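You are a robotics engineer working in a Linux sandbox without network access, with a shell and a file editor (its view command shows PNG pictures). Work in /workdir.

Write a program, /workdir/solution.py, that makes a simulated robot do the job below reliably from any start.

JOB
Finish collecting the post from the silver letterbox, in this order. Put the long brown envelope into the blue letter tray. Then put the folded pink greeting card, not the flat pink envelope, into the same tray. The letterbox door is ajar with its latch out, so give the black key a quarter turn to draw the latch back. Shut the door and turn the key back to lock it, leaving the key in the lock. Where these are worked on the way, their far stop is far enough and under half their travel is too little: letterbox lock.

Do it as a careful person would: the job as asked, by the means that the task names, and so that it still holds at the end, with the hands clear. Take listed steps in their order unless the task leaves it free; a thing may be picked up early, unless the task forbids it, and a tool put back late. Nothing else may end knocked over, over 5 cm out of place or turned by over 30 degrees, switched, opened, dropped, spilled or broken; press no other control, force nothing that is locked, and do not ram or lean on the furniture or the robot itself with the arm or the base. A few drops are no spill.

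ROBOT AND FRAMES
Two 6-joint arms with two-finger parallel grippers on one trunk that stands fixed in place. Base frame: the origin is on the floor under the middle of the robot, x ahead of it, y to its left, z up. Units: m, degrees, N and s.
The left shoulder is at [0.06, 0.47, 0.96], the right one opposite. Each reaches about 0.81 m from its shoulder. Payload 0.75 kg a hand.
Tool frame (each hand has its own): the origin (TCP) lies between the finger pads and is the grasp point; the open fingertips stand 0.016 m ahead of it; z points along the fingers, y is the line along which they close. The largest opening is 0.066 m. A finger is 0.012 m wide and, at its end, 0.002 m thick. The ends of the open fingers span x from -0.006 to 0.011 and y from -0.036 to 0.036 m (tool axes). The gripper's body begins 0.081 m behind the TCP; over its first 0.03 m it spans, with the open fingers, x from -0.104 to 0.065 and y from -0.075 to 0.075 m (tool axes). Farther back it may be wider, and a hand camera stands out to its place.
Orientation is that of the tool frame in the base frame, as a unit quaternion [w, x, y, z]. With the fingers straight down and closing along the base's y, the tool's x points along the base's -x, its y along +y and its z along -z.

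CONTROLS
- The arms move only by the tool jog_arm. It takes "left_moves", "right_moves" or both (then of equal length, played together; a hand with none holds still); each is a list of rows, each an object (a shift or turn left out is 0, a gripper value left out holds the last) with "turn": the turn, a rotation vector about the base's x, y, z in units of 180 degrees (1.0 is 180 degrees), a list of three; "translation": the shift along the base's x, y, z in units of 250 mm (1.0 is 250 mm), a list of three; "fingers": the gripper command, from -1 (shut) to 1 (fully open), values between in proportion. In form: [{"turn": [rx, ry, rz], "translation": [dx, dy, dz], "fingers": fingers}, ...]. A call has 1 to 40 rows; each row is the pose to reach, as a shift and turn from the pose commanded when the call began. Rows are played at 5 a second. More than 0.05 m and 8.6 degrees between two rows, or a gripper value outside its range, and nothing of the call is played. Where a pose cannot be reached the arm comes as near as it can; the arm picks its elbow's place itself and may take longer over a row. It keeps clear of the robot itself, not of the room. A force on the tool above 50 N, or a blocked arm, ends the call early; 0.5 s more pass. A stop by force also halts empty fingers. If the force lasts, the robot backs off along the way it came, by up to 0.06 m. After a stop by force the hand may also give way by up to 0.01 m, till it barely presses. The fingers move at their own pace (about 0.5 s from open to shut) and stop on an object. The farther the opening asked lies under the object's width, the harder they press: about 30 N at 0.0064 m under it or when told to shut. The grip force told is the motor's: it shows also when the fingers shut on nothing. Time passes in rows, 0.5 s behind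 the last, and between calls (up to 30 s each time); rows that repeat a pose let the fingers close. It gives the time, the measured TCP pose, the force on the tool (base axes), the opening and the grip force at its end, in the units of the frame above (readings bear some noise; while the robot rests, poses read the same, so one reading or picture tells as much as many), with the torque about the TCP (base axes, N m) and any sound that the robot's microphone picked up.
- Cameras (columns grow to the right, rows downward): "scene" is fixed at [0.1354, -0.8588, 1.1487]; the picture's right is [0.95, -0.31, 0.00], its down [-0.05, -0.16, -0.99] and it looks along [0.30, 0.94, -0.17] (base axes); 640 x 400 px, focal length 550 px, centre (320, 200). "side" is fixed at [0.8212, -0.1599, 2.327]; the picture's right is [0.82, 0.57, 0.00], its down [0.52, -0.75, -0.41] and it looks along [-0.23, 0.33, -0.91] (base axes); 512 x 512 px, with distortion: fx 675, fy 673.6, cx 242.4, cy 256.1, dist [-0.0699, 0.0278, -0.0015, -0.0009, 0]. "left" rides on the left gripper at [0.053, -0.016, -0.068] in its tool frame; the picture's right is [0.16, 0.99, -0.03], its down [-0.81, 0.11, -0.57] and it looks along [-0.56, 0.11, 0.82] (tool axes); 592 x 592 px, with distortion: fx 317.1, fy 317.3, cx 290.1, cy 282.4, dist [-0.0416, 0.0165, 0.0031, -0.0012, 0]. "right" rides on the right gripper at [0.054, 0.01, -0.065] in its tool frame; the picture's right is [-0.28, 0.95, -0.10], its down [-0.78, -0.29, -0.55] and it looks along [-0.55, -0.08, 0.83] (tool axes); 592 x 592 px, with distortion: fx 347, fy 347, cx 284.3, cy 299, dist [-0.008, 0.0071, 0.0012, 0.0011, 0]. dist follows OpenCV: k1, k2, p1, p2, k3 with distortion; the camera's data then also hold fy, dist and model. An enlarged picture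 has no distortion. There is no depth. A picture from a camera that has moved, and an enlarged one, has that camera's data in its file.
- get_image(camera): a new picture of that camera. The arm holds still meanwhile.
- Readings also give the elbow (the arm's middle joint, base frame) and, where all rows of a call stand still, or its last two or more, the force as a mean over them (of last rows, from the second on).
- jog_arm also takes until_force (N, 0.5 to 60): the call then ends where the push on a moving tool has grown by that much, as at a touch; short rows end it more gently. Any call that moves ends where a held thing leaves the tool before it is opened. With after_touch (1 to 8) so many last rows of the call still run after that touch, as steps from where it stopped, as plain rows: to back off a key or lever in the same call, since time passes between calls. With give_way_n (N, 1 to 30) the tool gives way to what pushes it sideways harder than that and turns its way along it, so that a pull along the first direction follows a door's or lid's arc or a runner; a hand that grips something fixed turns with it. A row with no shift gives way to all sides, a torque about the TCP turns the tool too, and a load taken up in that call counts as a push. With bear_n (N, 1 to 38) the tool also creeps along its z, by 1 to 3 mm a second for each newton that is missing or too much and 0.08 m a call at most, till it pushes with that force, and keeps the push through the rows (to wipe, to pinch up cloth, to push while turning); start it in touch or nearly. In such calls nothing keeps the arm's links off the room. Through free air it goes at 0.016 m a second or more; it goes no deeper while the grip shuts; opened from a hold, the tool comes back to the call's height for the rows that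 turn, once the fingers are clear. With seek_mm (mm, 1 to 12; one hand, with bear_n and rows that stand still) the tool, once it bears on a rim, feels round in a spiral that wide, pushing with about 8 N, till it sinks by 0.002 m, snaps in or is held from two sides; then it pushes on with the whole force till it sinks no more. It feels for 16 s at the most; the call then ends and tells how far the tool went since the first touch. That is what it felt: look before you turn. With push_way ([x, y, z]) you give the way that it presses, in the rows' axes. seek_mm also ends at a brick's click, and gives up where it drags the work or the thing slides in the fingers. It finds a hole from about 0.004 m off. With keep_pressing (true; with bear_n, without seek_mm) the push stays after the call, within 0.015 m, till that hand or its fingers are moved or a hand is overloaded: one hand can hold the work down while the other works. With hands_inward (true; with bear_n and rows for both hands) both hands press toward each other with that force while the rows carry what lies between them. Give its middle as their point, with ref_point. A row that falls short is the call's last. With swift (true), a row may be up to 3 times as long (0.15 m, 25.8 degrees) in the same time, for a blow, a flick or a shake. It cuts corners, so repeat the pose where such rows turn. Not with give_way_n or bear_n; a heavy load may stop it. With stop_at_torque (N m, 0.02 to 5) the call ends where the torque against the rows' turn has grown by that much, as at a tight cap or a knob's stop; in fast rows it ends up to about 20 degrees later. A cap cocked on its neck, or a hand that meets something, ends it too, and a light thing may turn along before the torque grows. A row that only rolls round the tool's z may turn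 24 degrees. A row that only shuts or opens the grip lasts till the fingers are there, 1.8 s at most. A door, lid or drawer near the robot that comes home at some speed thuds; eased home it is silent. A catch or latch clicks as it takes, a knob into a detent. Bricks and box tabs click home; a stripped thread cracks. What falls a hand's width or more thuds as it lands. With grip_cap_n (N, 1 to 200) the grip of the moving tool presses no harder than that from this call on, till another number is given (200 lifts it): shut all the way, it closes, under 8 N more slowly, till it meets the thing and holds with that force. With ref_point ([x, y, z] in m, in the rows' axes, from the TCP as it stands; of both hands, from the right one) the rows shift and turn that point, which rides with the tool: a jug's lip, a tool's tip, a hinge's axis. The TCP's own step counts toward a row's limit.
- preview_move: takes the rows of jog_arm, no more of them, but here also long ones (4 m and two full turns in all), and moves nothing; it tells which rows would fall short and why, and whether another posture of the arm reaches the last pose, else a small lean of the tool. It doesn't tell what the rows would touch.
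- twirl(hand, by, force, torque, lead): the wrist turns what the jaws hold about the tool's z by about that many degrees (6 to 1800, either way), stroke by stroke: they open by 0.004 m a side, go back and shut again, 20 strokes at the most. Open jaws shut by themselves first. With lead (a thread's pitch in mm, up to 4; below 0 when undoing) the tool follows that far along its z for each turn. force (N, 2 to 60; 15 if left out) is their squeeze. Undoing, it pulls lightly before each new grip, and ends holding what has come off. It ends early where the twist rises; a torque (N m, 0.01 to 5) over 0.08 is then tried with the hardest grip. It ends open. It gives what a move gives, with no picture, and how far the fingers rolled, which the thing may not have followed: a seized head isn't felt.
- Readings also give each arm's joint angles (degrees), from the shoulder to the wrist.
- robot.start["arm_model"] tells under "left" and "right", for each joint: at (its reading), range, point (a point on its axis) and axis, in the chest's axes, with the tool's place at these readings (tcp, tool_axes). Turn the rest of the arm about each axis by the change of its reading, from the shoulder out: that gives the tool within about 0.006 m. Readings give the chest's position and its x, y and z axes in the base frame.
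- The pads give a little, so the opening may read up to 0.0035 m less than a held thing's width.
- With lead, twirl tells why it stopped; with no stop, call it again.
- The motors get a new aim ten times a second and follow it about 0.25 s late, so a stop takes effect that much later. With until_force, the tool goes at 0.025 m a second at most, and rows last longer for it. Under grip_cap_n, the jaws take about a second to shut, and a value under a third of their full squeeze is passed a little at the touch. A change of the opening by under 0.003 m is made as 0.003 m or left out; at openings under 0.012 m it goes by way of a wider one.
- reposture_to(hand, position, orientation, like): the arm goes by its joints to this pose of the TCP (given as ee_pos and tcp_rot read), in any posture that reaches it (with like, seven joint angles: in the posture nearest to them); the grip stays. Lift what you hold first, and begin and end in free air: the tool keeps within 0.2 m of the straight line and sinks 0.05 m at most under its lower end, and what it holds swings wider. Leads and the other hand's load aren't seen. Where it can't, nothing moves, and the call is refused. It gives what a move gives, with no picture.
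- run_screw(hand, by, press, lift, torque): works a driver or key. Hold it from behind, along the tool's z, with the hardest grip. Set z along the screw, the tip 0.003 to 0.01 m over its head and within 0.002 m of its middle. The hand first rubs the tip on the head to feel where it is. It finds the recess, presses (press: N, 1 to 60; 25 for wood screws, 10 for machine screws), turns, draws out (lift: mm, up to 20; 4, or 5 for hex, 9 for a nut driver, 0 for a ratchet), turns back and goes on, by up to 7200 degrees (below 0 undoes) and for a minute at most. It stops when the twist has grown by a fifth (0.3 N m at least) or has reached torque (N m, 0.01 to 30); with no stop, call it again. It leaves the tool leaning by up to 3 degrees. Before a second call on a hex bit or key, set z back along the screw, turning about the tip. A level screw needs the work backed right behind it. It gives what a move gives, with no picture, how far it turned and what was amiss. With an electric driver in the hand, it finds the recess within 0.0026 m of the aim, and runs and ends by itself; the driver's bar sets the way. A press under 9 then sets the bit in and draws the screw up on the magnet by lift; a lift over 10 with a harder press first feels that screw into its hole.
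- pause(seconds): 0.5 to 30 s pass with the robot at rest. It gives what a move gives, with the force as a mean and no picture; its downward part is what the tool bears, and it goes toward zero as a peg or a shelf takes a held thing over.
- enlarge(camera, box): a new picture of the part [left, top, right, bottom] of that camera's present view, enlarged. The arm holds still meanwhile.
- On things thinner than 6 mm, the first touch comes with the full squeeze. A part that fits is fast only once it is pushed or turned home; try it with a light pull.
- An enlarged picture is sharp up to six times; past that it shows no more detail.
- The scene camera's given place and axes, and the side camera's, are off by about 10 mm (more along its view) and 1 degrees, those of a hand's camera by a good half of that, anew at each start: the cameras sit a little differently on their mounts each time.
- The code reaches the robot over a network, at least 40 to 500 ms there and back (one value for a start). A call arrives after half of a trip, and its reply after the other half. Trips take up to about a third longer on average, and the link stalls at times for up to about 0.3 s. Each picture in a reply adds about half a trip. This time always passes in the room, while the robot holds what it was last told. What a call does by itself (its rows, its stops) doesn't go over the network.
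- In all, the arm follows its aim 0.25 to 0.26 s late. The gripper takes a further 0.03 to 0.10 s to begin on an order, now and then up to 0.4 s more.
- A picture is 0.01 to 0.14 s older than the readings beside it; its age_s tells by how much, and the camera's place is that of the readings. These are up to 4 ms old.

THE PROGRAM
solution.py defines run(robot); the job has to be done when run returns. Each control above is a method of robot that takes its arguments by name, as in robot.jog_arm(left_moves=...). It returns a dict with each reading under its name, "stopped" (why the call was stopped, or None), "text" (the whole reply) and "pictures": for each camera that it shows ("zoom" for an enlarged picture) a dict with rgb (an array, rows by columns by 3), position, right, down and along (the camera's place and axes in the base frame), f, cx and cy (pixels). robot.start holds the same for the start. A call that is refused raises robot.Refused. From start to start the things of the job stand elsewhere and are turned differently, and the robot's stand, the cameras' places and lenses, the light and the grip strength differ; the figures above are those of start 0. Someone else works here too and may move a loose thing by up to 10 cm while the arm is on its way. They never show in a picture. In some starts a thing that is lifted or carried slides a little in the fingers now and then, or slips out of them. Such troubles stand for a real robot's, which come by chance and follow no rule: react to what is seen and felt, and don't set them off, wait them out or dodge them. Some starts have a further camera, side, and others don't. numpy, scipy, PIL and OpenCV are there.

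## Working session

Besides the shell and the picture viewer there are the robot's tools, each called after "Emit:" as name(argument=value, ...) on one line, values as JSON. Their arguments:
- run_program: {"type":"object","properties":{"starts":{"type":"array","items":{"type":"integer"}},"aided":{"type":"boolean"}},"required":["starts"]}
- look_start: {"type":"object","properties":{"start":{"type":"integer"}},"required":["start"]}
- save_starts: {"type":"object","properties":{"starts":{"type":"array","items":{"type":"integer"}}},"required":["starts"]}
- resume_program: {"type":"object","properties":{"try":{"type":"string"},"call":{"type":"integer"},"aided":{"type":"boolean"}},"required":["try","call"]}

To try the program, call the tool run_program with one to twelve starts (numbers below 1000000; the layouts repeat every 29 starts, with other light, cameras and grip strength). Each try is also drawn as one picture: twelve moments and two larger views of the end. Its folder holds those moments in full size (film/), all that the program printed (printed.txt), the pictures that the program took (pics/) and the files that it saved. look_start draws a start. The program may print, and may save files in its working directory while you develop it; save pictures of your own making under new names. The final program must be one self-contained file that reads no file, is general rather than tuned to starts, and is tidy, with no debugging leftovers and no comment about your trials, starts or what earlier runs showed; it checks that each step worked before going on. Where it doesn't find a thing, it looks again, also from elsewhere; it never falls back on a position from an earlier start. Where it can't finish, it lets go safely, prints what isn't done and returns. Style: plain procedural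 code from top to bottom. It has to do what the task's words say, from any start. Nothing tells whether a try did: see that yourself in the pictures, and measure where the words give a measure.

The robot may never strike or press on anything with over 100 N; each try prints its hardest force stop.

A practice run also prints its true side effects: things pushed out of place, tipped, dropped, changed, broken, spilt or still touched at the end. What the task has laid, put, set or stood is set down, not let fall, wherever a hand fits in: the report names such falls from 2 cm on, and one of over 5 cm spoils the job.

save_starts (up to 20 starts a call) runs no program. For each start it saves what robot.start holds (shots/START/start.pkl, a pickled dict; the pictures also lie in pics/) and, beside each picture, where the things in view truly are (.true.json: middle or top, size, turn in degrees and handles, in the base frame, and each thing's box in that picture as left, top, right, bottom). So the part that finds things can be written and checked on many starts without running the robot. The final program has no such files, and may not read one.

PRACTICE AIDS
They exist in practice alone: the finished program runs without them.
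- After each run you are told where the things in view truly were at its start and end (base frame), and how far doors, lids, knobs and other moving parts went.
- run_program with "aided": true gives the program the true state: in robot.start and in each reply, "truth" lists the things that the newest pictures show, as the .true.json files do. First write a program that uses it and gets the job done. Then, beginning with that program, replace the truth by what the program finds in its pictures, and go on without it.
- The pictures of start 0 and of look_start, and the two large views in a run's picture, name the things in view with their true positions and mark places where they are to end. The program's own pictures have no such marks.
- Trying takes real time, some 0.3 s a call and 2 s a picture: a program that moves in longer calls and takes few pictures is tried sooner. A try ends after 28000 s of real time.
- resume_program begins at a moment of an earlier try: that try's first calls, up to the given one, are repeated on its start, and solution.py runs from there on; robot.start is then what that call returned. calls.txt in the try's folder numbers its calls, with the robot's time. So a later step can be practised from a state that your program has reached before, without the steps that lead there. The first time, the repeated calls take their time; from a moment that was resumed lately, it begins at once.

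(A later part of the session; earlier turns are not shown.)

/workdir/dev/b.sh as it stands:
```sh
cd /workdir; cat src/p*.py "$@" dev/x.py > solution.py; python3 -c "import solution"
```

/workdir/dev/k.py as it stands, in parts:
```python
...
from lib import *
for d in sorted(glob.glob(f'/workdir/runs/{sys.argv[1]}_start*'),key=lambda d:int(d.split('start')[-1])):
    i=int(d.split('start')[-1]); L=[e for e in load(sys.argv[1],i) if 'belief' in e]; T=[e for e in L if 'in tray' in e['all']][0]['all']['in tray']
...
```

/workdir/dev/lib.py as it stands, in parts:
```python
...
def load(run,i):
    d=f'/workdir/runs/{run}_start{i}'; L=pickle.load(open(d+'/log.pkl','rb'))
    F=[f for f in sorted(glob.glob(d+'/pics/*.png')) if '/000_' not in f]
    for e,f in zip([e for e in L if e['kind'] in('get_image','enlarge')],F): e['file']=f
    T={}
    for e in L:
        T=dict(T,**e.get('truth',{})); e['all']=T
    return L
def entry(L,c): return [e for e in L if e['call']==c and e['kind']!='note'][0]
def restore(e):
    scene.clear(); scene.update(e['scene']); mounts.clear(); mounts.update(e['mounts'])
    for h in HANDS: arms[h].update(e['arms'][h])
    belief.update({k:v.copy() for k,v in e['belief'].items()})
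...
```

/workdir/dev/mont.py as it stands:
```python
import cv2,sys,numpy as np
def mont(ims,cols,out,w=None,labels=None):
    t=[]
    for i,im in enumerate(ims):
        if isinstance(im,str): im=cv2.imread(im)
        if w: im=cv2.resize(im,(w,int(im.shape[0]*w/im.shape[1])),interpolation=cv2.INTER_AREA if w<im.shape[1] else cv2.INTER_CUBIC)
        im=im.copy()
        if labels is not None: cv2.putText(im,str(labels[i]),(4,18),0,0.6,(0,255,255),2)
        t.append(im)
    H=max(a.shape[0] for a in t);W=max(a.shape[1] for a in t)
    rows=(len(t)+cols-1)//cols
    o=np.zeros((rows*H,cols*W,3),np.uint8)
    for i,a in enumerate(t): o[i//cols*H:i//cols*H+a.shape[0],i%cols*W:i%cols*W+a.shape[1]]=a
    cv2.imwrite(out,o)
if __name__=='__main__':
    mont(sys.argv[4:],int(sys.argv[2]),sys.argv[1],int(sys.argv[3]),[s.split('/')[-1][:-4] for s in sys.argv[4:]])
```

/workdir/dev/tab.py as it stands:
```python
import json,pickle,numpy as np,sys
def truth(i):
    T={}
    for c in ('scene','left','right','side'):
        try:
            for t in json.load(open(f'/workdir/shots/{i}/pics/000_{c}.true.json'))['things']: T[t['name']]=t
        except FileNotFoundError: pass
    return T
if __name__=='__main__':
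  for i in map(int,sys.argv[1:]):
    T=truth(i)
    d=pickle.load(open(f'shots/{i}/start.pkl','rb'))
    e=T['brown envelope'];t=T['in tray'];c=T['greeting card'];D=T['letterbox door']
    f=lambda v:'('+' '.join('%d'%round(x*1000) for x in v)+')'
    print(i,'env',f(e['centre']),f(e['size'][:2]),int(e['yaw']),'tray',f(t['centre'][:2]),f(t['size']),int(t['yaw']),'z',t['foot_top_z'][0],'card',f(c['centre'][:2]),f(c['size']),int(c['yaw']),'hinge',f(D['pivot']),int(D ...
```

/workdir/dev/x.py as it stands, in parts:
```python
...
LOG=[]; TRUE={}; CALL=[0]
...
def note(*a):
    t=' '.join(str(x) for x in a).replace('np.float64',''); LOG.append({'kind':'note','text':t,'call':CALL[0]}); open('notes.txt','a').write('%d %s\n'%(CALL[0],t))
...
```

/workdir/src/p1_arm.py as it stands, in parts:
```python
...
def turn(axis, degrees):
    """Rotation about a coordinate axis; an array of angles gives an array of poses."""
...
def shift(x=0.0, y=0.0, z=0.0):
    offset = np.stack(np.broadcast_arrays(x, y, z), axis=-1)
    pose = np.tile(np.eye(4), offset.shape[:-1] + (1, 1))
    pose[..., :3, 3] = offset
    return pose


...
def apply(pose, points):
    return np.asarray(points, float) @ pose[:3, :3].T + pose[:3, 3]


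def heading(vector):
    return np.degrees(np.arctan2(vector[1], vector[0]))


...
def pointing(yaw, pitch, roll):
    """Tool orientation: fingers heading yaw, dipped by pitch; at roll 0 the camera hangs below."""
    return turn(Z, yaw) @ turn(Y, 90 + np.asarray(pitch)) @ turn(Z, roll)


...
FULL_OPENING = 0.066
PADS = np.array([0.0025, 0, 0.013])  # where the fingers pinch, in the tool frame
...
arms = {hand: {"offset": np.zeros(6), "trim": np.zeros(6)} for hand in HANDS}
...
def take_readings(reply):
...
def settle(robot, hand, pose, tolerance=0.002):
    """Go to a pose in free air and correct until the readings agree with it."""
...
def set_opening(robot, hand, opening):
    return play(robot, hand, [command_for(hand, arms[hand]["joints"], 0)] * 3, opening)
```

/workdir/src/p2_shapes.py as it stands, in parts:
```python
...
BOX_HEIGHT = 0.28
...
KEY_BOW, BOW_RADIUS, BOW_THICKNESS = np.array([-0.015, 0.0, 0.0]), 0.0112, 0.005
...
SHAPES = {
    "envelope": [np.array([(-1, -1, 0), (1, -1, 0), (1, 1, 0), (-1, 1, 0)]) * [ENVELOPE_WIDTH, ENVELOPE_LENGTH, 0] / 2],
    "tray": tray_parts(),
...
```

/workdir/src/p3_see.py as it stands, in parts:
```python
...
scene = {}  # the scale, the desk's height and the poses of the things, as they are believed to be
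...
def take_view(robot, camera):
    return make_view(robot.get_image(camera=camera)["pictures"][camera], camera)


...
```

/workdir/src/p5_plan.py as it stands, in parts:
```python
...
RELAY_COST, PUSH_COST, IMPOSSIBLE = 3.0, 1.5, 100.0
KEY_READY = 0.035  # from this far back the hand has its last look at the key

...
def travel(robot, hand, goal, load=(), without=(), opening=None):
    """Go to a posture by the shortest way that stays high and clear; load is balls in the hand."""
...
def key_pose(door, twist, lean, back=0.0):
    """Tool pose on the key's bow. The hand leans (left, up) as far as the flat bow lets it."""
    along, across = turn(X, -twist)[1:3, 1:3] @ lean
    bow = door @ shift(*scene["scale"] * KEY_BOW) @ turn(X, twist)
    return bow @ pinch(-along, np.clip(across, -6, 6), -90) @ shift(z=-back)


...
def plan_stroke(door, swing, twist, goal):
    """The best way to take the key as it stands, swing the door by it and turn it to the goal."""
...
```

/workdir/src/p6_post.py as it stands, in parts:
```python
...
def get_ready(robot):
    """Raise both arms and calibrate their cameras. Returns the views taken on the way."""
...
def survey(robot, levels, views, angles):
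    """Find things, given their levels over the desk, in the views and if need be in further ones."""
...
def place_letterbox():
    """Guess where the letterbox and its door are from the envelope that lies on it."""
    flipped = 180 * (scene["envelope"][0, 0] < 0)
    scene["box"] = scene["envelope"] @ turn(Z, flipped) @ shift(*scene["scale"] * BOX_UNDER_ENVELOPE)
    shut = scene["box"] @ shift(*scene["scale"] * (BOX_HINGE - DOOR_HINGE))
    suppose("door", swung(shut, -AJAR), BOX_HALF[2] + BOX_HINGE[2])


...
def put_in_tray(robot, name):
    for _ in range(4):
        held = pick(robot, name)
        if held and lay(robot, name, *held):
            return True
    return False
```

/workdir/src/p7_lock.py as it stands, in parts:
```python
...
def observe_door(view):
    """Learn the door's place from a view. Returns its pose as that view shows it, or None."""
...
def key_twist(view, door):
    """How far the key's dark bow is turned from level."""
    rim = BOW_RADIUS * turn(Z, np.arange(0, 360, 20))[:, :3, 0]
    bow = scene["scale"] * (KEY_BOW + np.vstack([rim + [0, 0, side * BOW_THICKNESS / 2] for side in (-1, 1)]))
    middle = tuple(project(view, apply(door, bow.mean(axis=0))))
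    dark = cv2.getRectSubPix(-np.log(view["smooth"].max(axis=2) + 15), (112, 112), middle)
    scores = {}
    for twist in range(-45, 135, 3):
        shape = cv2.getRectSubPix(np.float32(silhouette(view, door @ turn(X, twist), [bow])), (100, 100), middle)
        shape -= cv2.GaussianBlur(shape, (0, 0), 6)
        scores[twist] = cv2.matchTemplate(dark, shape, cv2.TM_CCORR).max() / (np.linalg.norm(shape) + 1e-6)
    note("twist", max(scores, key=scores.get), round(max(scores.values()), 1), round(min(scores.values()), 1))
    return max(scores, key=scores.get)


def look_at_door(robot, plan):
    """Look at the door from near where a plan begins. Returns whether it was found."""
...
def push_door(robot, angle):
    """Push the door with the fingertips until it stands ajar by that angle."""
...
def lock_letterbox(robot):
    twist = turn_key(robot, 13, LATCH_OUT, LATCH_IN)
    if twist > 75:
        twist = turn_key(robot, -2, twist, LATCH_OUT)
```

```bash
cd /workdir && cat > dev/r.py <<'E'
# summary of runs: python3 dev/r.py 016 [starts] [k = key part only | p = post part only]
import sys,glob,pickle,re,numpy as np
A=sys.argv[2:]; S=[a for a in A if a.isdigit()]
for d in sorted(glob.glob(f'/workdir/runs/{sys.argv[1]}_start*'),key=lambda d:int(d.split('start')[-1])):
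    i=d.split('start')[-1]
    if S and i not in S: continue
    t=open(d+'/notes.txt').read().strip().split('\n')
    k=([n for n,l in enumerate(t) if ' stroke ' in l]+[len(t)])[0]
    t=t[k:] if 'k' in A else t[:k] if 'p' in A else t
    o='';last=None
    for l in t:
        c,_,r=l.partition(' '); r=re.sub(r'[(),\[\]]','',r).replace('envelope','env').replace('track ','').replace('np.float32','')
        if r.startswith('~') and 'v' not in A: continue
        o+=(' ' if c==last else '|%s '%c)+r; last=c
    print('#'+i,o)
E
python3 dev/r.py 019 k
```

```text
#0 |103 stroke left 0 0 0.2 ajar 25.0 L0.0 D25.0|106 door 0.96 -2 -9 -1 0 0 -1 chi0|109 door 0.91 -1 5 0 0 0 1 chi0 twist -3 17.6 3.3|118 held 0.0044|120 t21 w4.8 L0.0 D12.3|121 t45 w4.8 L19.2 D11.5 T2|122 t69 w5.1 L42.0 D9.6 T4|123 t93 w8.5 L45.9 D8.6 T6|124 t111 w9.9 L46.0 D7.1 T9|125 t123 w9.5 L46.1 D6.4 T10|126 STOP stopped in row 1 left hand: the held thing left the tool; the commanded pose is now the measured one ASTRAY -47.  57.  89. -81. -85.  67. -46.  56.  90. -82. -85.  72.|127 t129 w0.0 L46.1 D10.3 T6|129 let go L46.1 D14.2|132 door 0.85 -22 13 2 0 0 -15 chi0 twist 48 18.2 3.6 after 28.3 L46.1 D20.7
#1 |76 stroke right 0 6 0.1 ajar 25.0 L0.0 D25.0|80 door 0.95 -5 2 -3 1 0 1 chi1|83 door 0.87 0 0 -4 1 -1 0 chi1 twist -3 18.5 2.3|87 held 0.005|89 t21 w5.6 L0.0 D14.6|90 t45 w6.8 L15.2 D9.0|91 t69 w7.4 L35.7 D9.6|92 t92 w7.1 L60.1 D10.4|93 t111 w7.1 L79.1 D11.1|94 t117 w7.1 L84.7 D11.4|95 t123 w7.1 L90.0 D11.5|97 let go L90.0 D11.2|100 door 0.92 -1 -1 -1 0 0 -1 chi0 twist 93 15.4 2.0 after 14.5 L90.0 D11.2 stroke right 0 0 0.0 ajar 14.5 L90.0 D11.2|103 door 0.96 -1 1 2 0 0 0 chi1|106 door 0.9 0 -1 0 0 0 0 chi0 twist 93 15.9 1.8|110 held 0.0047|111 heard: thud|112 t69 w5.0 L90.0 D0.0|113 t45 w6.8 L77.8 D0.1|114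 t21 w6.8 L53.9 D0.0|115 t-3 w7.4 L31.9 D0.0|116 t-23 w8.1 L16.2 D0.0|117 t-29 w8.4 L11.3 D0.0 T1|118 t-35 w8.1 L11.2 D0.2 T2|119 STOP stopped in row 3 right hand: the held thing left the tool; the commanded pose is now the measured one ASTRAY   42.   42.  106.   51.  -68. -142.   42.   40.  105.   49.  -69. -122.|121 let go L11.1 D0.2|124 door 0.95 4 -16 -3 0 0 7 chi1 twist 12 15.6 2.3 after -8.7 L11.1 D0.2
#2 |59 stroke left 16 6 102.3 ajar 25.0 L0.0 D25.0 push left 0.4 17|62 door 0.95 1 -4 -1 0 0 0 chi0|66 stroke left -16 6 1.8 ajar 13.0 L0.0 D13.9|68 door 0.93 -1 1 -1 0 0 -1 chi0|71 door 0.93 2 2 -2 0 0 1 chi0 twist -3 15.1 4.7|74 held 0.0048|76 t21 w4.8 L8.0 D14.1|77 t45 w4.9 L31.9 D14.1|78 t69 w4.8 L60.5 D13.9|79 t93 w4.8 L83.9 D14.0|80 t99 w4.6 L87.2 D13.5|81 t105 w4.6 L90.0 D13.3|82 t111 w4.9 L90.0 D12.4|84 let go L90.0 D12.1|87 door 0.91 -1 -1 0 0 0 5 chi0 twist 90 14.7 2.2 after 8.1 L90.0 D12.1 stroke left -8 12 0.9 ajar 8.1 L90.0 D12.1|89 door 0.95 -1 -2 1 0 0 0 chi0|92 door 0.93 0 2 0 0 0 1 chi0 twist 87 14.4 3.7|96 held 0.0044|98 heard: thud t63 w4.4 L78.0 D-0.0|99 t39 w4.4 L54.2 D-0.0|100 t15 w4.4 L28.2 D-0.0|101 t-8 w4.9 L-0.0 D-0.0|102 t-14 w5.4 L-0.0 D-0.0 T1|103 t-20 w6.0 L-0.0 D-0.0 T1|104 t-26 w6.6 L-0.0 D0.0 T1|106 let go L0.0 D0.2|109 door 0.94 -3 0 -1 0 0 12 chi0 twist -3 14.6 5.4 after -14.4 L0.0 D0.2
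#4 |138 stroke left 8 0 0.9 ajar 25.0 L0.0 D25.0|141 door 0.96 -3 -14 6 0 0 -1 chi2|144 door 0.96 -3 3 -1 0 0 0 chi0 twist 0 16.0 2.7|148 held 0.0046|150 t24 w4.6 L11.1 D12.5|151 t48 w4.6 L36.3 D13.1|152 t72 w4.6 L59.6 D13.2|153 t96 w4.6 L83.1 D13.9|154 t102 w4.6 L88.7 D14.1|155 t108 w4.6 L90.0 D14.2|157 let go L90.0 D14.4|160 door 0.9 0 -2 -1 0 1 -7 chi0 twist 90 14.5 4.3 after 20.2 L90.0 D14.4 stroke right -8 12 2.3 ajar 20.2 L90.0 D14.4|164 door 0.97 -2 9 -1 0 1 2 chi0|170 door 0.94 2 0 -2 0 1 0 chi0 twist 90 16.8 2.5|177 held 0.0046|178 heard: thud|179 t66 w4.6 L80.5 D-0.0|180 t42 w4.6 L56.1 D-0.0|181 t18 w4.6 L31.0 D-0.0|182 t-6 w5.3 L6.0 D0.1|183 t-12 w5.6 L-0.0 D-0.0|184 t-18 w5.9 L-0.0 D0.1|185 t-24 w6.6 L-0.0 D0.2|187 let go L0.0 D0.1|190 door 0.94 -3 2 -4 0 1 10 chi1 twist -15 14.0 2.3 after -12.1 L0.0 D0.1|192 ASTRAY  12. -46.  80.  -7. 118.   7.   0. -15.  69.   0. 117.   2.
#17 |57 stroke left 0 0 0.0 ajar 25.0 L0.0 D25.0|59 door 0.96 0 -8 0 0 0 0 chi0|62 door 0.93 -2 1 -2 1 0 -1 chi1 twist -3 18.4 2.9|66 held 0.0048|68 t21 w5.4 L0.1 D13.0|69 t45 w10.5 L0.2 D9.5|70 t55 w11.6 L7.0 D6.2|71 t61 w11.2 L13.5 D6.2|72 t68 w10.9 L20.6 D6.2|73 t76 w10.9 L28.5 D6.2|74 t84 w11.6 L34.7 D6.2|75 t90 w11.6 L40.0 D6.2|76 t96 w11.9 L46.3 D6.2|77 t102 w11.9 L51.6 D6.0|78 t108 w11.9 L57.6 D5.4|79 t114 w11.9 L63.3 D5.3|80 t120 w11.9 L69.4 D5.5|81 t126 w11.9 L75.4 D5.4|82 t132 w11.9 L81.6 D5.1|83 t138 w11.9 L87.4 D4.9|84 t144 w12.9 L90.0 D3.9|86 let go L90.0 D2.5|89 door 0.88 5 -1 -2 0 0 0 chi0 twist 90 16.4 4.1 after 13.4 L90.0 D2.5 stroke left 0 0 0.1 ajar 13.4 L90.0 D2.5|91 door 0.96 -1 1 0 0 1 1 chi0|94 door 0.87 0 0 0 0 0 -1 chi0 twist 90 15.3 3.5|99 held 0.0048|100 heard: thud|101 t66 w5.8 L90.0 D0.0|102 t42 w10.5 L88.0 D0.3|103 t32 w10.9 L79.5 D0.4|104 t24 w11.2 L71.8 D0.0|105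 t17 w11.6 L66.0 D0.0|106 t11 w11.6 L60.9 D0.5|107 t5 w11.9 L55.8 D0.5|108 t-1 w12.2 L51.1 D0.1|109 t-7 w12.2 L45.9 D0.0|110 STOP stopped in row 3 left hand: the held thing left the tool; the commanded pose is now the measured one ASTRAY -54.  60.  63. -73. -65. -45. -54.  58.  63. -70. -64. -52.|111 t-13 w0.0 L45.9 D0.0|113 let go L45.9 D0.0|116 door 0.93 13 -15 -1 0 -1 15 chi0 twist 42 12.1 3.2 after -16.8 L45.9 D0.0
#22 |74 stroke right 0 0 0.0 ajar 25.0 L0.0 D25.0|76 door 0.95 5 2 -1 0 0 1 chi0|79 door 0.92 1 -2 -1 0 0 0 chi0 twist 3 17.2 2.5|84 held 0.0048|86 t27 w4.8 L13.8 D13.3|87 t51 w4.8 L37.5 D13.3|88 t75 w4.8 L61.1 D13.3|89 t98 w4.8 L84.4 D13.4|90 t104 w4.8 L90.0 D13.7|91 t110 w5.1 L90.0 D13.9|93 let go L90.0 D13.5|96 door 0.95 2 -1 0 0 1 0 chi0 twist 93 17.5 2.1 after 12.9 L90.0 D13.5 stroke right 0 0 0.0 ajar 12.9 L90.0 D13.5|98 door 0.97 -1 1 2 0 1 0 chi1|101 door 0.93 0 -1 0 0 0 0 chi0 twist 93 18.4 2.4|106 held 0.0048|107 heard: thud|108 t69 w4.8 L83.7 D-0.0|109 t45 w4.8 L59.5 D0.0|110 t21 w4.8 L35.7 D0.0|111 t-3 w4.8 L11.7 D-0.0 T1|112 t-9 w4.8 L5.6 D0.0|113 t-15 w4.8 L-0.0 D-0.0|114 t-21 w5.1 L-0.0 D0.2|116 let go L0.0 D0.1|119 door 0.94 3 -1 -2 0 1 0 chi1 twist 6 12.8 2.8 after -1.9 L0.0 D0.1
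```

```bash
cd /workdir
python3 dev/r.py 019 0 4 p
```

```text
#0 |5 mount 1.0|10 mount 1.0|12 chi3 chi6 chi4 chi2 chi5 chi7 chi6 chi2 chi3 chi5 chi7 chi5 chi3 chi5 chi5 chi2 chi209 survey 1.007 0.679 pick env left 19 1.9|14 env 0.99 0.99 -8 0 3 0 0 0 chi3|16 env 0.99 0.99 -1 2 1 0 0 0 chi1|24 holds 1914 lay 1.4|25 ASTRAY  15. -51. 122.  46.  -0.  67.   9. -69. 106.  48.  51.  62.|26 pick env left 19 1.9|27 heard: thud|28 env None look env 0.17 -217 56 2 -1 0 134|51 pick env left 19 1.9|54 env None look env 0.14 -59 284 0 0 0 101|77 pick env left 19 1.9|80 env None look env 0.13 13 298 0 0 0 101
#4 |5 mount 1.0|10 mount 1.0|12 chi2 chi6 chi3 chi12 chi10 chi9 chi3 chi7 chi3 chi7 chi11 chi2 chi8 chi12 chi5 chi4 chi6 chi8 chi2 survey 1.005 0.697 pick env left 19 0.6|14 env 0.92 0.92 -3 7 0 1 0 0 chi3|16 env 0.92 0.92 -1 4 -1 1 0 0 chi2|24 holds 1749 lay 0.3|27 tray 0.95 0.92 -6 0 -8 1 0 0 chi7|29 tray 0.88 0.64 -5 0 7 0 0 0 chi6|34 pick card right 7 3.0|37 card 0.84 0.84 -4 -1 -7 -1 -1 0 chi4|39 card 0.86 0.86 0 -1 -4 -1 -1 0 chi2|47 holds 2690 lay 250.9|60 pick card left 6 0.0|63 card 0.14 0.14 -27 8 21 -2 -1 -33 look card 0.31 -25 30 25 1 1 127|86 chi7 pick card left 7 0.0|89 card 0.05 0.05 37 7 32 -2 1 19 look card 0.32 31 28 12 -3 2 60|112 chi5 pick card left 6 0.0|115 card 0.11 0.11 -19 2 22 -3 0 -2 look card 0.34 -5 29 25 3 0 91|138 chi6
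```

View /workdir/runs/019_start0/film.png

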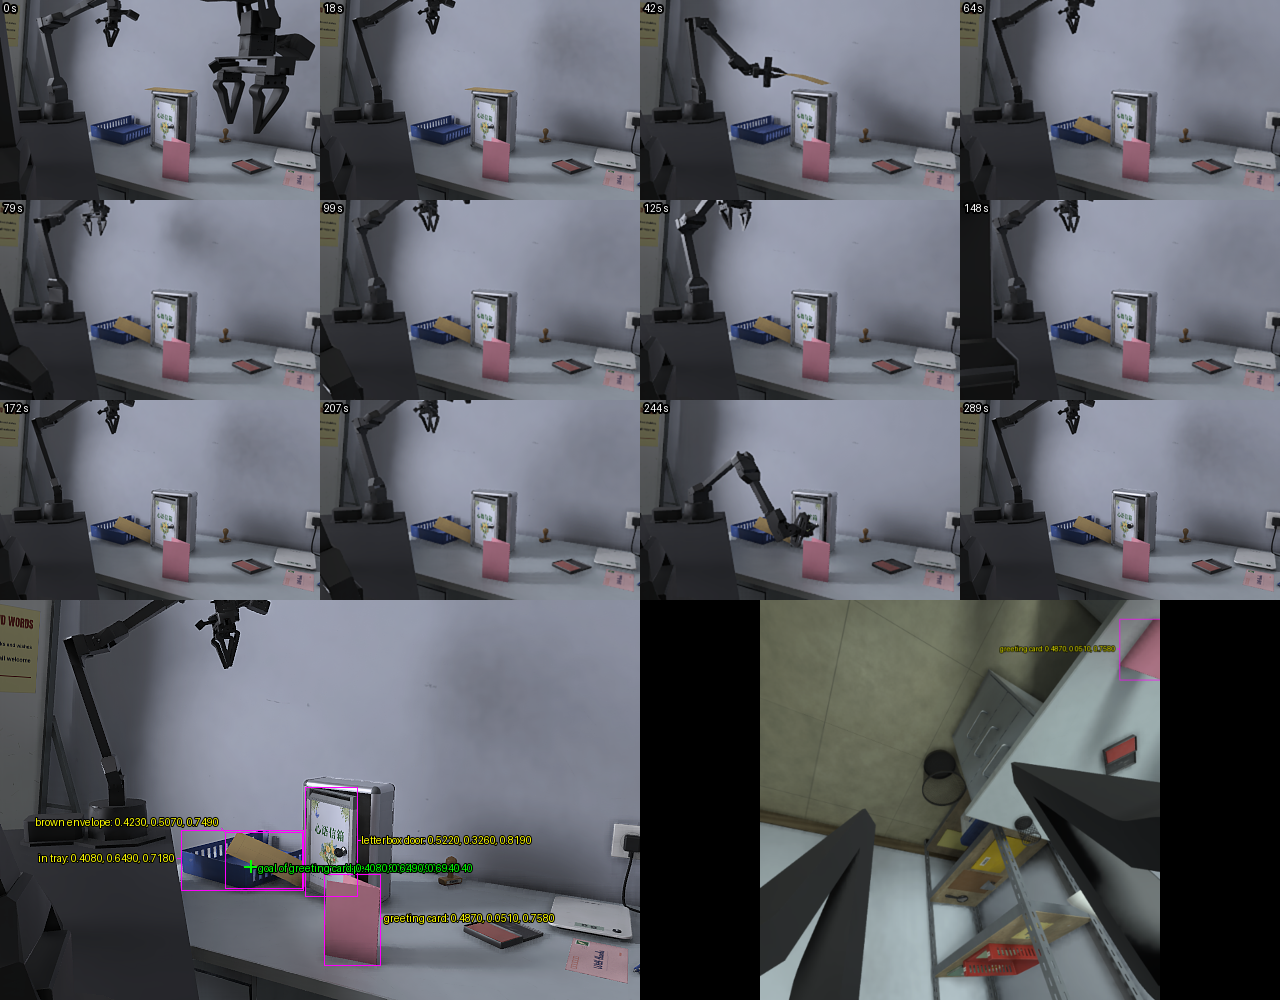

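```bash
cd /workdir && cat > dev/s.py <<'E'
# stroke detail: python3 dev/s.py run start from to
from lib import *
L=load(sys.argv[1],int(sys.argv[2])); a,b=map(int,sys.argv[3:5]); p0=None
np.set_printoptions(precision=0)
for c in range(a,b+1):
    e=entry(L,c)
    if e['kind']!='jog_arm': continue
    h=list(e['args'])[0].split('_')[0]; restore(e); take_readings(e['reply']); T=e['all']; K=T['letterbox lock']; D=T['letterbox door']
    pad=apply(arms[h]['pose'],PADS); bow=np.array(D['handles'][0])
    if p0 is None: p0=pad,bow; R=turn(Z,heading(K['axis']))[:3,:3]
    print(c,'w%.1f'%(arms[h]['opening']*1000),'L',K['now'],'D',D['now'],'pad',(pad-p0[0])@R*1000,'bow',(bow-p0[1])@R*1000,'yaw %.0f'%(heading(K['axis'])+D['now']),'up',np.degrees(-np.array(D['axis'])@R)[:2],'F%.0f'%e['reply'][h+'_grip_force'])
E
python3 dev/s.py 019 0 117 127; python3 dev/s.py 019 2 95 106;  python3 dev/s.py 019 1 109 120; python3 dev/s.py 019 17 98 111
```

```text
117 w35.0 L 0.0 D 25.0 pad [0. 0. 0.] bow [0. 0. 0.] yaw 45 up [0. 0.] F0
118 w4.4 L -0.0 D 25.0 pad [0. 0. 0.] bow [0. 0. 0.] yaw 45 up [0. 0.] F30
119 w4.1 L -0.0 D 13.4 pad [28. -0.  1.] bow [28. -1.  0.] yaw 46 up [0. 0.] F30
120 w4.8 L 0.0 D 12.3 pad [31.  0.  1.] bow [31. -1.  0.] yaw 46 up [0. 0.] F30
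121 w4.8 L 19.2 D 11.5 pad [27. -2.  1.] bow [27. -4. -2.] yaw 46 up [-2. -1.] F29
122 w5.1 L 42.0 D 9.6 pad [28. -4.  2.] bow [28. -5. -3.] yaw 47 up [-4. -2.] F30
123 w8.5 L 45.9 D 8.6 pad [27. -6.  3.] bow [27. -7. -5.] yaw 47 up [-5. -2.] F30
124 w9.9 L 46.0 D 7.1 pad [26. -5.  3.] bow [26. -5. -7.] yaw 44 up [-8. -4.] F30
125 w9.5 L 46.1 D 6.4 pad [28. -4.  4.] bow [27. -3. -8.] yaw 41 up [-9. -3.] F30
126 w0.0 L 46.1 D 6.7 pad [29. -3.  8.] bow [28. -2. -7.] yaw 41 up [-8. -3.] F23
95 w35.0 L 90.0 D 12.1 pad [0. 0. 0.] bow [0. 0. 0.] yaw 45 up [0. 0.] F0
96 w4.4 L 89.5 D 11.7 pad [ 0. -0.  0.] bow [ 1. -1.  0.] yaw 46 up [0. 0.] F27
97 w4.4 L 89.5 D 1.7 pad [25. -1.  0.] bow [25. -0.  0.] yaw 45 up [0. 0.] F27
98 w4.4 L 78.0 D -0.0 pad [24. -0. -1.] bow [24. -1.  0.] yaw 48 up [0. 0.] F27
99 w4.4 L 54.2 D -0.0 pad [24. -2. -1.] bow [25. -3.  0.] yaw 52 up [0. 0.] F27
100 w4.4 L 28.2 D -0.0 pad [24. -2. -0.] bow [24. -3.  0.] yaw 56 up [0. 0.] F27
101 w4.9 L -0.0 D -0.0 pad [24. -3.  0.] bow [24. -3.  0.] yaw 56 up [0. 0.] F28
102 w5.4 L -0.0 D -0.0 pad [24. -2.  1.] bow [24. -3.  1.] yaw 56 up [1. 0.] F27
103 w6.0 L -0.0 D -0.0 pad [24. -2.  0.] bow [24. -3.  1.] yaw 56 up [1. 0.] F27
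104 w6.6 L -0.0 D 0.0 pad [23.  1.  0.] bow [24. -2.  2.] yaw 55 up [1. 0.] F27
105 w4.9 L -0.0 D -0.0 pad [23.  1.  0.] bow [23. -4.  0.] yaw 56 up [0. 0.] F27
106 w29.9 L 0.0 D 0.2 pad [23.  0.  0.] bow [23. -4.  0.] yaw 55 up [0. 0.] F0
109 w34.7 L 90.0 D 11.2 pad [0. 0. 0.] bow [0. 0. 0.] yaw -11 up [0. 0.] F0
110 w4.7 L 90.0 D 11.2 pad [-0.  0. -0.] bow [ 0. -1.  0.] yaw -11 up [0. 0.] F33
111 w4.7 L 90.0 D -0.0 pad [44.  1. -1.] bow [45.  1.  0.] yaw -7 up [0. 0.] F33
112 w5.0 L 90.0 D 0.0 pad [45.  1.  1.] bow [47. -0.  1.] yaw -6 up [-0.  1.] F33
113 w6.8 L 77.8 D 0.1 pad [44.  1. -1.] bow [46. -1.  0.] yaw -6 up [0. 0.] F33
114 w6.8 L 53.9 D 0.0 pad [45. -0. -1.] bow [46. -3.  0.] yaw -5 up [0. 0.] F33
115 w7.4 L 31.9 D 0.0 pad [45.  1. -1.] bow [48. -3.  0.] yaw -3 up [0. 0.] F33
116 w8.1 L 16.2 D 0.0 pad [44.  0. -2.] bow [48. -5.  1.] yaw -1 up [0. 0.] F33
117 w8.4 L 11.3 D 0.0 pad [44.  2.  0.] bow [48. -4.  3.] yaw -2 up [1. 0.] F33
118 w8.1 L 11.2 D 0.2 pad [43.  3. -1.] bow [48. -7.  4.] yaw -2 up [2. 1.] F33
119 w0.0 L 11.1 D 0.2 pad [42.  3. -1.] bow [ 53. -16.   0.] yaw 1 up [0. 0.] F26
98 w34.7 L 90.0 D 2.5 pad [0. 0. 0.] bow [0. 0. 0.] yaw -5 up [0. 0.] F0
99 w4.8 L 90.0 D 2.4 pad [0. 1. 0.] bow [ 1. -1.  0.] yaw -5 up [0. 0.] F26
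100 w4.8 L 90.0 D -0.0 pad [41. -1.  0.] bow [41. -1.  0.] yaw 4 up [0. 0.] F26
101 w5.8 L 90.0 D 0.0 pad [42.  0. -1.] bow [42. -0.  0.] yaw 7 up [0. 0.] F26
102 w10.5 L 88.0 D 0.3 pad [42.  1. -1.] bow [43.  1.  0.] yaw 7 up [0. 0.] F26
103 w10.9 L 79.5 D 0.4 pad [42.  1.  0.] bow [43. -0.  0.] yaw 8 up [0. 0.] F26
104 w11.2 L 71.8 D 0.0 pad [42.  1.  0.] bow [44. -1.  0.] yaw 9 up [0. 0.] F26
105 w11.6 L 66.0 D 0.0 pad [42.  0.  0.] bow [45. -1.  0.] yaw 12 up [0. 0.] F26
106 w11.6 L 60.9 D 0.5 pad [42. -0.  0.] bow [45. -2.  0.] yaw 13 up [0. 0.] F26
107 w11.9 L 55.8 D 0.5 pad [42. -1.  0.] bow [45. -2.  0.] yaw 14 up [0. 0.] F26
108 w12.2 L 51.1 D 0.1 pad [42. -1.  1.] bow [46. -3.  0.] yaw 17 up [0. 0.] F26
109 w12.2 L 45.9 D 0.0 pad [42. -1.  1.] bow [46. -3.  0.] yaw 19 up [0. 0.] F26
110 w0.0 L 45.9 D 0.0 pad [42.  1.  2.] bow [ 60. -16.   0.] yaw 23 up [0. 0.] F21
```

```bash
cd /workdir && cat > dev/e13.py <<'E'

_glide=glide
def glide(robot,hand,poses,step=0.015,opening=None):
    r=_glide(robot,hand,poses,step,opening)
    if step==0.004: robot.get_image(camera=hand)
    return r
def run(robot):
    survey(robot, {"tray": 0, "envelope": BOX_HEIGHT, "card": 0}, get_ready(robot), (-45, -90, 25, 75, -20))
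    place_letterbox()
    lock_letterbox(robot)
E
sed -i 's/-90) @ shift(z=-back)/-90) @ shift(z=0.004 - back)/' src/p5_plan.py && sed -i 's/^KEY_READY = 0.035/KEY_READY = 0.04/' src/p5_plan.py && sh dev/b.sh dev/e13.py
```

```text
(no output)
```

Emit:
run_program(starts=[0,1,17], aided=true)

```text
start 0: the program ran to its end; ended at 78 s after 44 calls; force stops 0; side effects: letter was dropped, not set down; brown envelope was let fall 18 cm into its place; picture: runs/020_start0/film.png
truly, at the start (base frame, m): brown envelope middle [0.563, 0.387, 0.968], turned -44.0 degrees; in tray middle [0.408, 0.649, 0.718], turned 127.0 degrees; greeting card middle [0.487, 0.051, 0.758], turned 110.0 degrees; letterbox lock middle [0.546, 0.252, 0.824], turned to 0.0 degrees (shut 0.0, open 90.0); letterbox door middle [0.517, 0.31, 0.819], turned to 25.0 degrees (shut 0.0, open 112.0); black key middle [0.529, 0.254, 0.824], turned 21.0 degrees
truly, at the end (base frame, m): brown envelope middle [0.356, 0.37, 0.687], turned 1.0 degrees; in tray middle [0.408, 0.649, 0.718], turned 127.0 degrees; greeting card middle [0.487, 0.051, 0.758], turned 110.0 degrees; letterbox lock middle [0.578, 0.267, 0.821], turned to 21.5 degrees (shut 0.0, open 90.0); letterbox door middle [0.534, 0.314, 0.819], turned to 14.0 degrees (shut 0.0, open 112.0); black key middle [0.561, 0.263, 0.824], turned 38.0 degrees; letterbox middle [0.575, 0.361, 0.827], turned -39.0 degrees; ink pad middle [0.814, 0.064, 0.694], turned -75.0 degrees; rubber stamp middle [0.879, 0.387, 0.724], turned 9.0 degrees
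truly, parts that move: letterbox lock turns from 0 (shut) to 90 (open) degrees: 0 at the start, 0 to 21.5 on the way, 21.5 at the end; letterbox door turns from 0 (shut) to 112 (open) degrees: 25 at the start, 6.2 to 25 on the way, 14 at the end

start 1: the program ran to its end; ended at 126 s after 76 calls; force stops 0; side effects: none; picture: runs/020_start1/film.png
truly, at the start (base frame, m): brown envelope middle [0.663, -0.139, 1.042], turned -96.0 degrees; in tray middle [0.472, 0.233, 0.773], turned 60.0 degrees; greeting card middle [0.385, -0.301, 0.817], turned -12.0 degrees; letterbox lock middle [0.538, -0.216, 0.887], turned to 0.0 degrees (shut 0.0, open 90.0); letterbox door middle [0.567, -0.153, 0.882], turned to 25.0 degrees (shut 0.0, open 112.0); black key middle [0.528, -0.2, 0.887], turned -31.0 degrees; letterbox middle [0.649, -0.169, 0.891], turned -96.0 degrees
truly, at the end (base frame, m): brown envelope middle [0.688, -0.16, 1.042], turned -91.0 degrees; in tray middle [0.472, 0.233, 0.773], turned 60.0 degrees; greeting card middle [0.385, -0.301, 0.817], turned -12.0 degrees; letterbox lock middle [0.605, -0.246, 0.885], turned to 14.5 degrees (shut 0.0, open 90.0); letterbox door middle [0.6, -0.177, 0.882], turned to 0.2 degrees (shut 0.0, open 112.0); black key middle [0.589, -0.238, 0.887], turned -2.0 degrees; letterbox middle [0.646, -0.179, 0.891], turned -92.0 degrees; rubber stamp middle [0.689, -0.392, 0.78], turned -140.0 degrees; pen pot middle [0.77, -0.007, 0.787], turned 31.0 degrees; ink pad middle [0.548, -0.572, 0.748], turned -104.0 degrees
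truly, parts that move: letterbox lock turns from 0 (shut) to 90 (open) degrees: 0 at the start, 0 to 90 on the way, 14.5 at the end; letterbox door turns from 0 (shut) to 112 (open) degrees: 25 at the start, -0 to 25 on the way, 0.2 at the end

start 17: the program ran to its end; ended at 63 s after 41 calls; force stops 0; side effects: none; picture: runs/020_start17/film.png
truly, at the start (base frame, m): brown envelope middle [0.65, 0.167, 1.058], turned -85.0 degrees; in tray middle [0.621, 0.439, 0.784], turned -103.0 degrees; greeting card middle [0.349, -0.098, 0.828], turned -117.0 degrees; letterbox lock middle [0.541, 0.066, 0.9], turned to 0.0 degrees (shut 0.0, open 90.0); letterbox door middle [0.558, 0.135, 0.895], turned to 25.0 degrees (shut 0.0, open 112.0); black key middle [0.528, 0.079, 0.9], turned -20.0 degrees
truly, at the end (base frame, m): brown envelope middle [0.606, 0.144, 1.058], turned -83.0 degrees; in tray middle [0.621, 0.439, 0.784], turned -103.0 degrees; greeting card middle [0.349, -0.098, 0.828], turned -117.0 degrees; letterbox lock middle [0.572, 0.034, 0.9], turned to 0.8 degrees (shut 0.0, open 90.0); letterbox door middle [0.565, 0.105, 0.895], turned to 11.0 degrees (shut 0.0, open 112.0); black key middle [0.543, 0.039, 0.899], turned 12.0 degrees; letterbox middle [0.628, 0.115, 0.904], turned -79.0 degrees; kitchen roll middle [0.715, -0.14, 0.869], turned 179.0 degrees; rubber stamp middle [0.852, -0.144, 0.791], turned -91.0 degrees
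truly, parts that move: letterbox lock turns from 0 (shut) to 90 (open) degrees: 0 at the start, 0 to 0.8 on the way, 0.8 at the end; letterbox door turns from 0 (shut) to 112 (open) degrees: 25 at the start, 6.2 to 25 on the way, 11 at the end
```

```bash
cd /workdir && python3 dev/s.py 020 0 22 42; python3 dev/s.py 020 17 22 39; python3 dev/r.py 020 1 k; python3 dev/mont.py tmp/m.png 4 380 $(ls runs/020_start0/pics/*left.png | tail -9 | head -8) $(ls runs/020_start17/pics/*left.png | tail -7 | head -4)
```

```text
22 w4.4 L 0.0 D 12.7 pad [0. 0. 0.] bow [0. 0. 0.] yaw 46 up [0. 0.] F30
24 w4.8 L 0.1 D 12.3 pad [ 1. -0.  1.] bow [ 1. -1.  0.] yaw 46 up [0. 0.] F30
26 w5.4 L 20.8 D 11.0 pad [-1. -3.  1.] bow [ 0. -4. -1.] yaw 47 up [-1. -1.] F30
28 w8.5 L 21.2 D 6.2 pad [-3. -5.  2.] bow [-2. -8. -5.] yaw 49 up [-7. -2.] F30
30 w9.2 L 21.3 D 6.2 pad [-4. -6.  4.] bow [-4. -9. -6.] yaw 49 up [-7. -2.] F30
32 w7.1 L 21.4 D 6.2 pad [-3. -7.  6.] bow [-2. -9. -6.] yaw 49 up [-7. -2.] F30
34 w6.1 L 21.5 D 6.2 pad [-3. -7.  7.] bow [-2. -9. -6.] yaw 49 up [-7. -2.] F30
36 w0.0 L 21.5 D 7.2 pad [-3. -7.  8.] bow [-2. -8. -5.] yaw 49 up [-6. -2.] F23
39 w0.0 L 21.5 D 8.2 pad [-3. -7.  8.] bow [-2. -7. -4.] yaw 49 up [-5. -1.] F24
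41 w29.9 L 21.5 D 13.9 pad [-2. -8.  8.] bow [ 3. -5.  0.] yaw 52 up [0. 0.] F0
42 w29.9 L 21.5 D 14.0 pad [-40.  -1.   0.] bow [ 3. -5.  0.] yaw 51 up [0. 0.] F0
22 w4.8 L 0.0 D 25.0 pad [0. 0. 0.] bow [0. 0. 0.] yaw 5 up [0. 0.] F26
23 w4.8 L 0.0 D 12.6 pad [33.  0.  0.] bow [33. -1.  0.] yaw 5 up [0. 0.] F26
25 w5.4 L 0.0 D 12.3 pad [34. -0.  1.] bow [33. -1.  0.] yaw 5 up [0. 0.] F26
27 w10.5 L 0.6 D 10.0 pad [34. -2.  2.] bow [35. -5.  0.] yaw 7 up [0. 0.] F26
29 w10.9 L 0.8 D 6.2 pad [34. -1.  5.] bow [35. -9.  0.] yaw 7 up [-1. -0.] F26
31 w10.5 L 0.8 D 6.2 pad [35. -1.  5.] bow [ 36. -10.  -2.] yaw 6 up [-2. -2.] F26
33 w0.0 L 0.8 D 7.9 pad [35.  1.  6.] bow [ 38. -17.  -1.] yaw 7 up [-2. -1.] F20
36 w0.0 L 0.8 D 8.8 pad [35.  2.  7.] bow [ 38. -16.   0.] yaw 7 up [-1. -0.] F21
38 w29.9 L 0.8 D 10.8 pad [35.  1.  3.] bow [ 39. -28.   0.] yaw 11 up [0. 0.] F0
39 w29.9 L 0.8 D 11.0 pad [-5. -8.  1.] bow [ 38. -29.   0.] yaw 10 up [0. 0.] F0
#1 |12 stroke right 0 6 0.9 ajar 25.0 L0.0 D25.0|15 door 0.96 -7 3 -5 1 1 1 chi1|18 door 0.87 3 -1 -3 0 0 0 chi1 twist 0 17.6 2.4|21 held 0.0047|25 t24 w5.9 L0.5 D14.4|27 t48 w6.8 L18.8 D12.1|29 t72 w6.8 L42.3 D12.8|31 t96 w6.8 L64.9 D13.7|33 t110 w7.1 L78.0 D14.1|35 t116 w7.1 L83.4 D14.6|37 t122 w7.1 L89.2 D14.8|40 let go L90.0 D14.5|43 door 0.91 -3 0 0 0 0 -1 chi0 twist 93 15.8 1.8 after 14.4 L90.0 D14.5 stroke right 0 0 0.6 ajar 14.4 L90.0 D14.5|46 door 0.96 -1 1 2 0 1 -1 chi0|49 door 0.9 1 0 -1 0 0 0 chi0 twist 93 16.3 1.7|54 held 0.0047|58 t69 w5.0 L90.0 D0.0|60 t45 w6.5 L75.2 D0.0|62 t21 w6.5 L51.4 D-0.0|64 t-3 w6.8 L28.5 D0.1|66 t-20 w7.1 L14.7 D0.2 T1|68 t-26 w7.4 L14.5 D0.0|70 t-32 w7.1 L14.5 D0.2|73 let go L14.5 D0.2|76 door 0.94 -1 -13 -2 0 0 4 chi0 twist 15 16.3 2.6 after -5.5 L14.5 D0.2
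```

View /workdir/tmp/m.png

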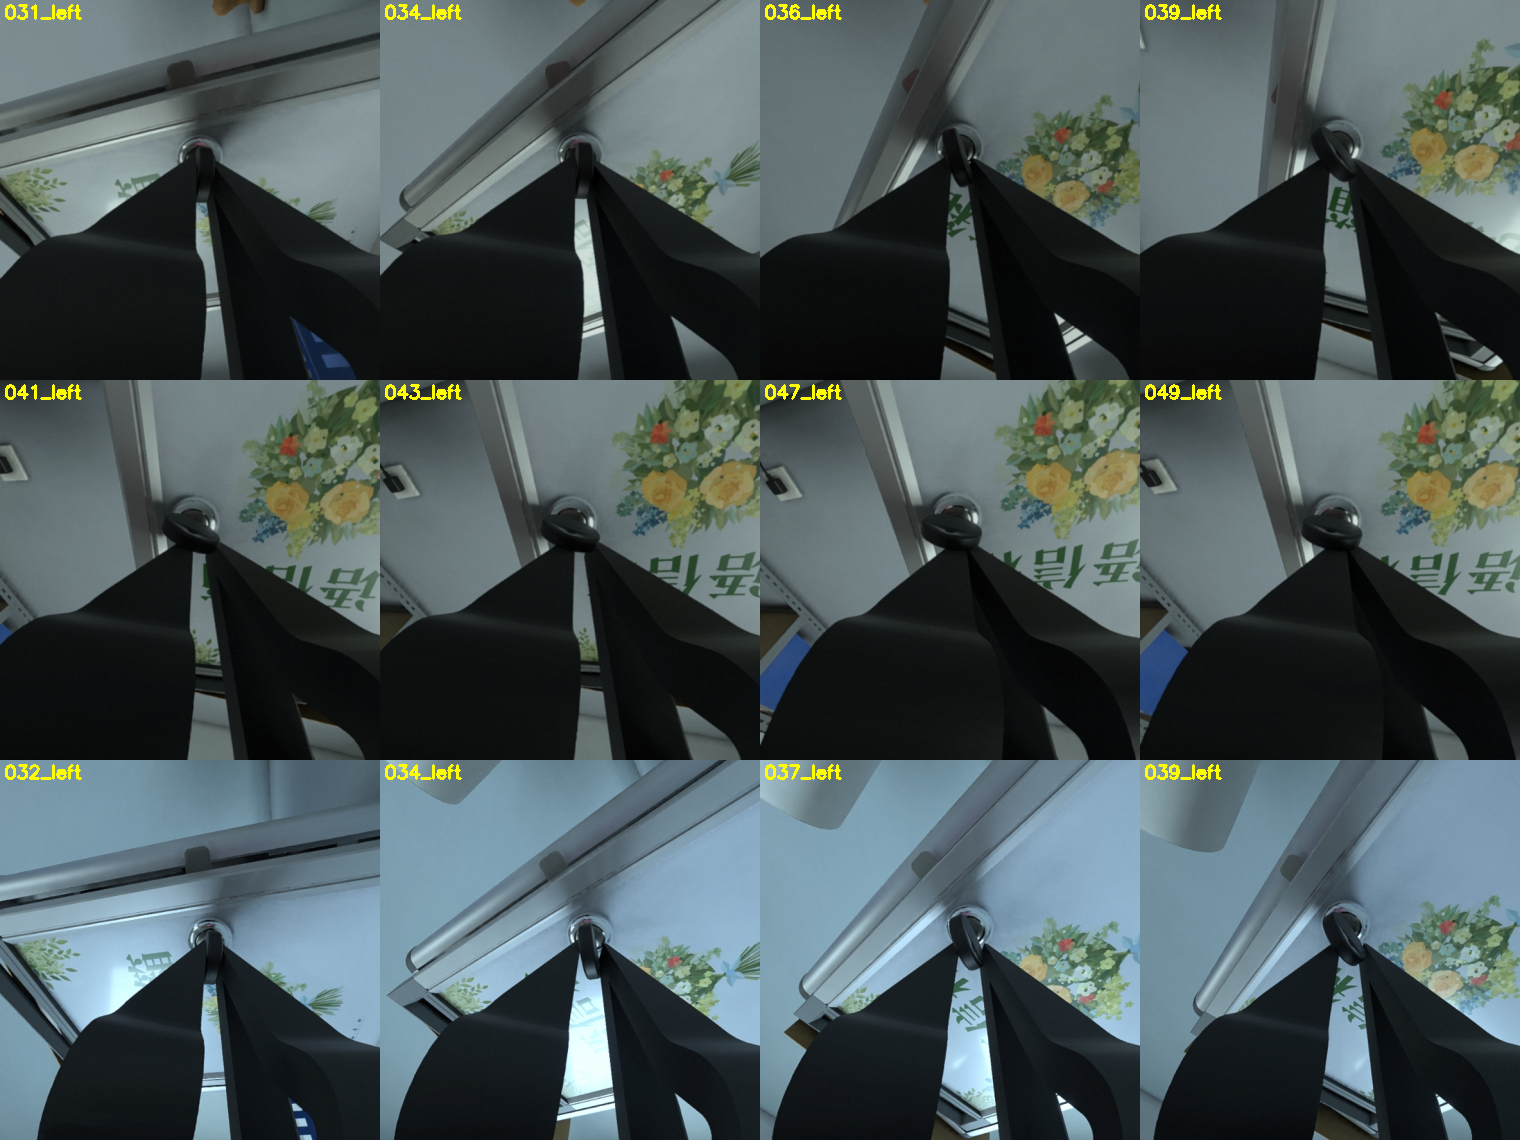

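```bash
cd /workdir && cat > dev/e14.py <<'E'

def run(robot):
    survey(robot, {"tray": 0, "envelope": BOX_HEIGHT, "card": 0}, get_ready(robot), (-45, -90, 25, 75, -20))
    place_letterbox()
    put_in_tray(robot,'envelope')
    push_door(robot,10)
    plan=plan_stroke(scene['door'],0,0,-60); hand=plan['hand']; look_at_door(robot,plan); travel(robot,hand,plan['joints'][0])
    for depth,x in itertools.product((0,4,-3),(2,0,-2)):
        def kp(door,t,back=0): return door@shift(*scene['scale']*KEY_BOW)@turn(X,t)@pointing(0,0,-90)@shift(-x/1000,0,-0.013+depth/1000-back)
        settle(robot,hand,kp(scene['door'],0,0.04),0.003); v=take_view(robot,hand); door=observe_door(v)
        set_opening(robot,hand,0.035); settle(robot,hand,kp(door,0),0.001); set_opening(robot,hand,0); robot.get_image(camera=hand)
        b0=np.array(TRUE['letterbox door']['handles'][0])-arms[hand]['pose'][:3,3]; o=[]
        for t in (-20,-30,-40,-48,-56):
            g=glide(robot,hand,kp(door,t),0.004)
            b=(np.array(TRUE['letterbox door']['handles'][0])-arms[hand]['pose'][:3,3]-b0)@arms[hand]['pose'][:3,:3]*1000
            r=[e for e in LOG if e['kind']=='jog_arm'][-1]['reply']
            o.append('w%.1f q%.2f x%+.0f z%+.0f T%.0f|'%(arms[hand]['opening']*1000,np.dot(r[hand+'_wrist_torque'],door[:3,0]),b[0],b[2],np.degrees(np.hypot(*TRUE['letterbox door']['axis'][:2]))))
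            if not g: break
        robot.get_image(camera=hand)
        note('EXP',depth,x,*o)
        if g: glide(robot,hand,kp(door,-5),0.004)
        set_opening(robot,hand,0.04); glide(robot,hand,kp(door,-5 if g else t,0.05)); set_opening(robot,hand,FULL_OPENING); observe_door(take_view(robot,hand))
E
sh dev/b.sh dev/e14.py
```

```text
(no output)
```

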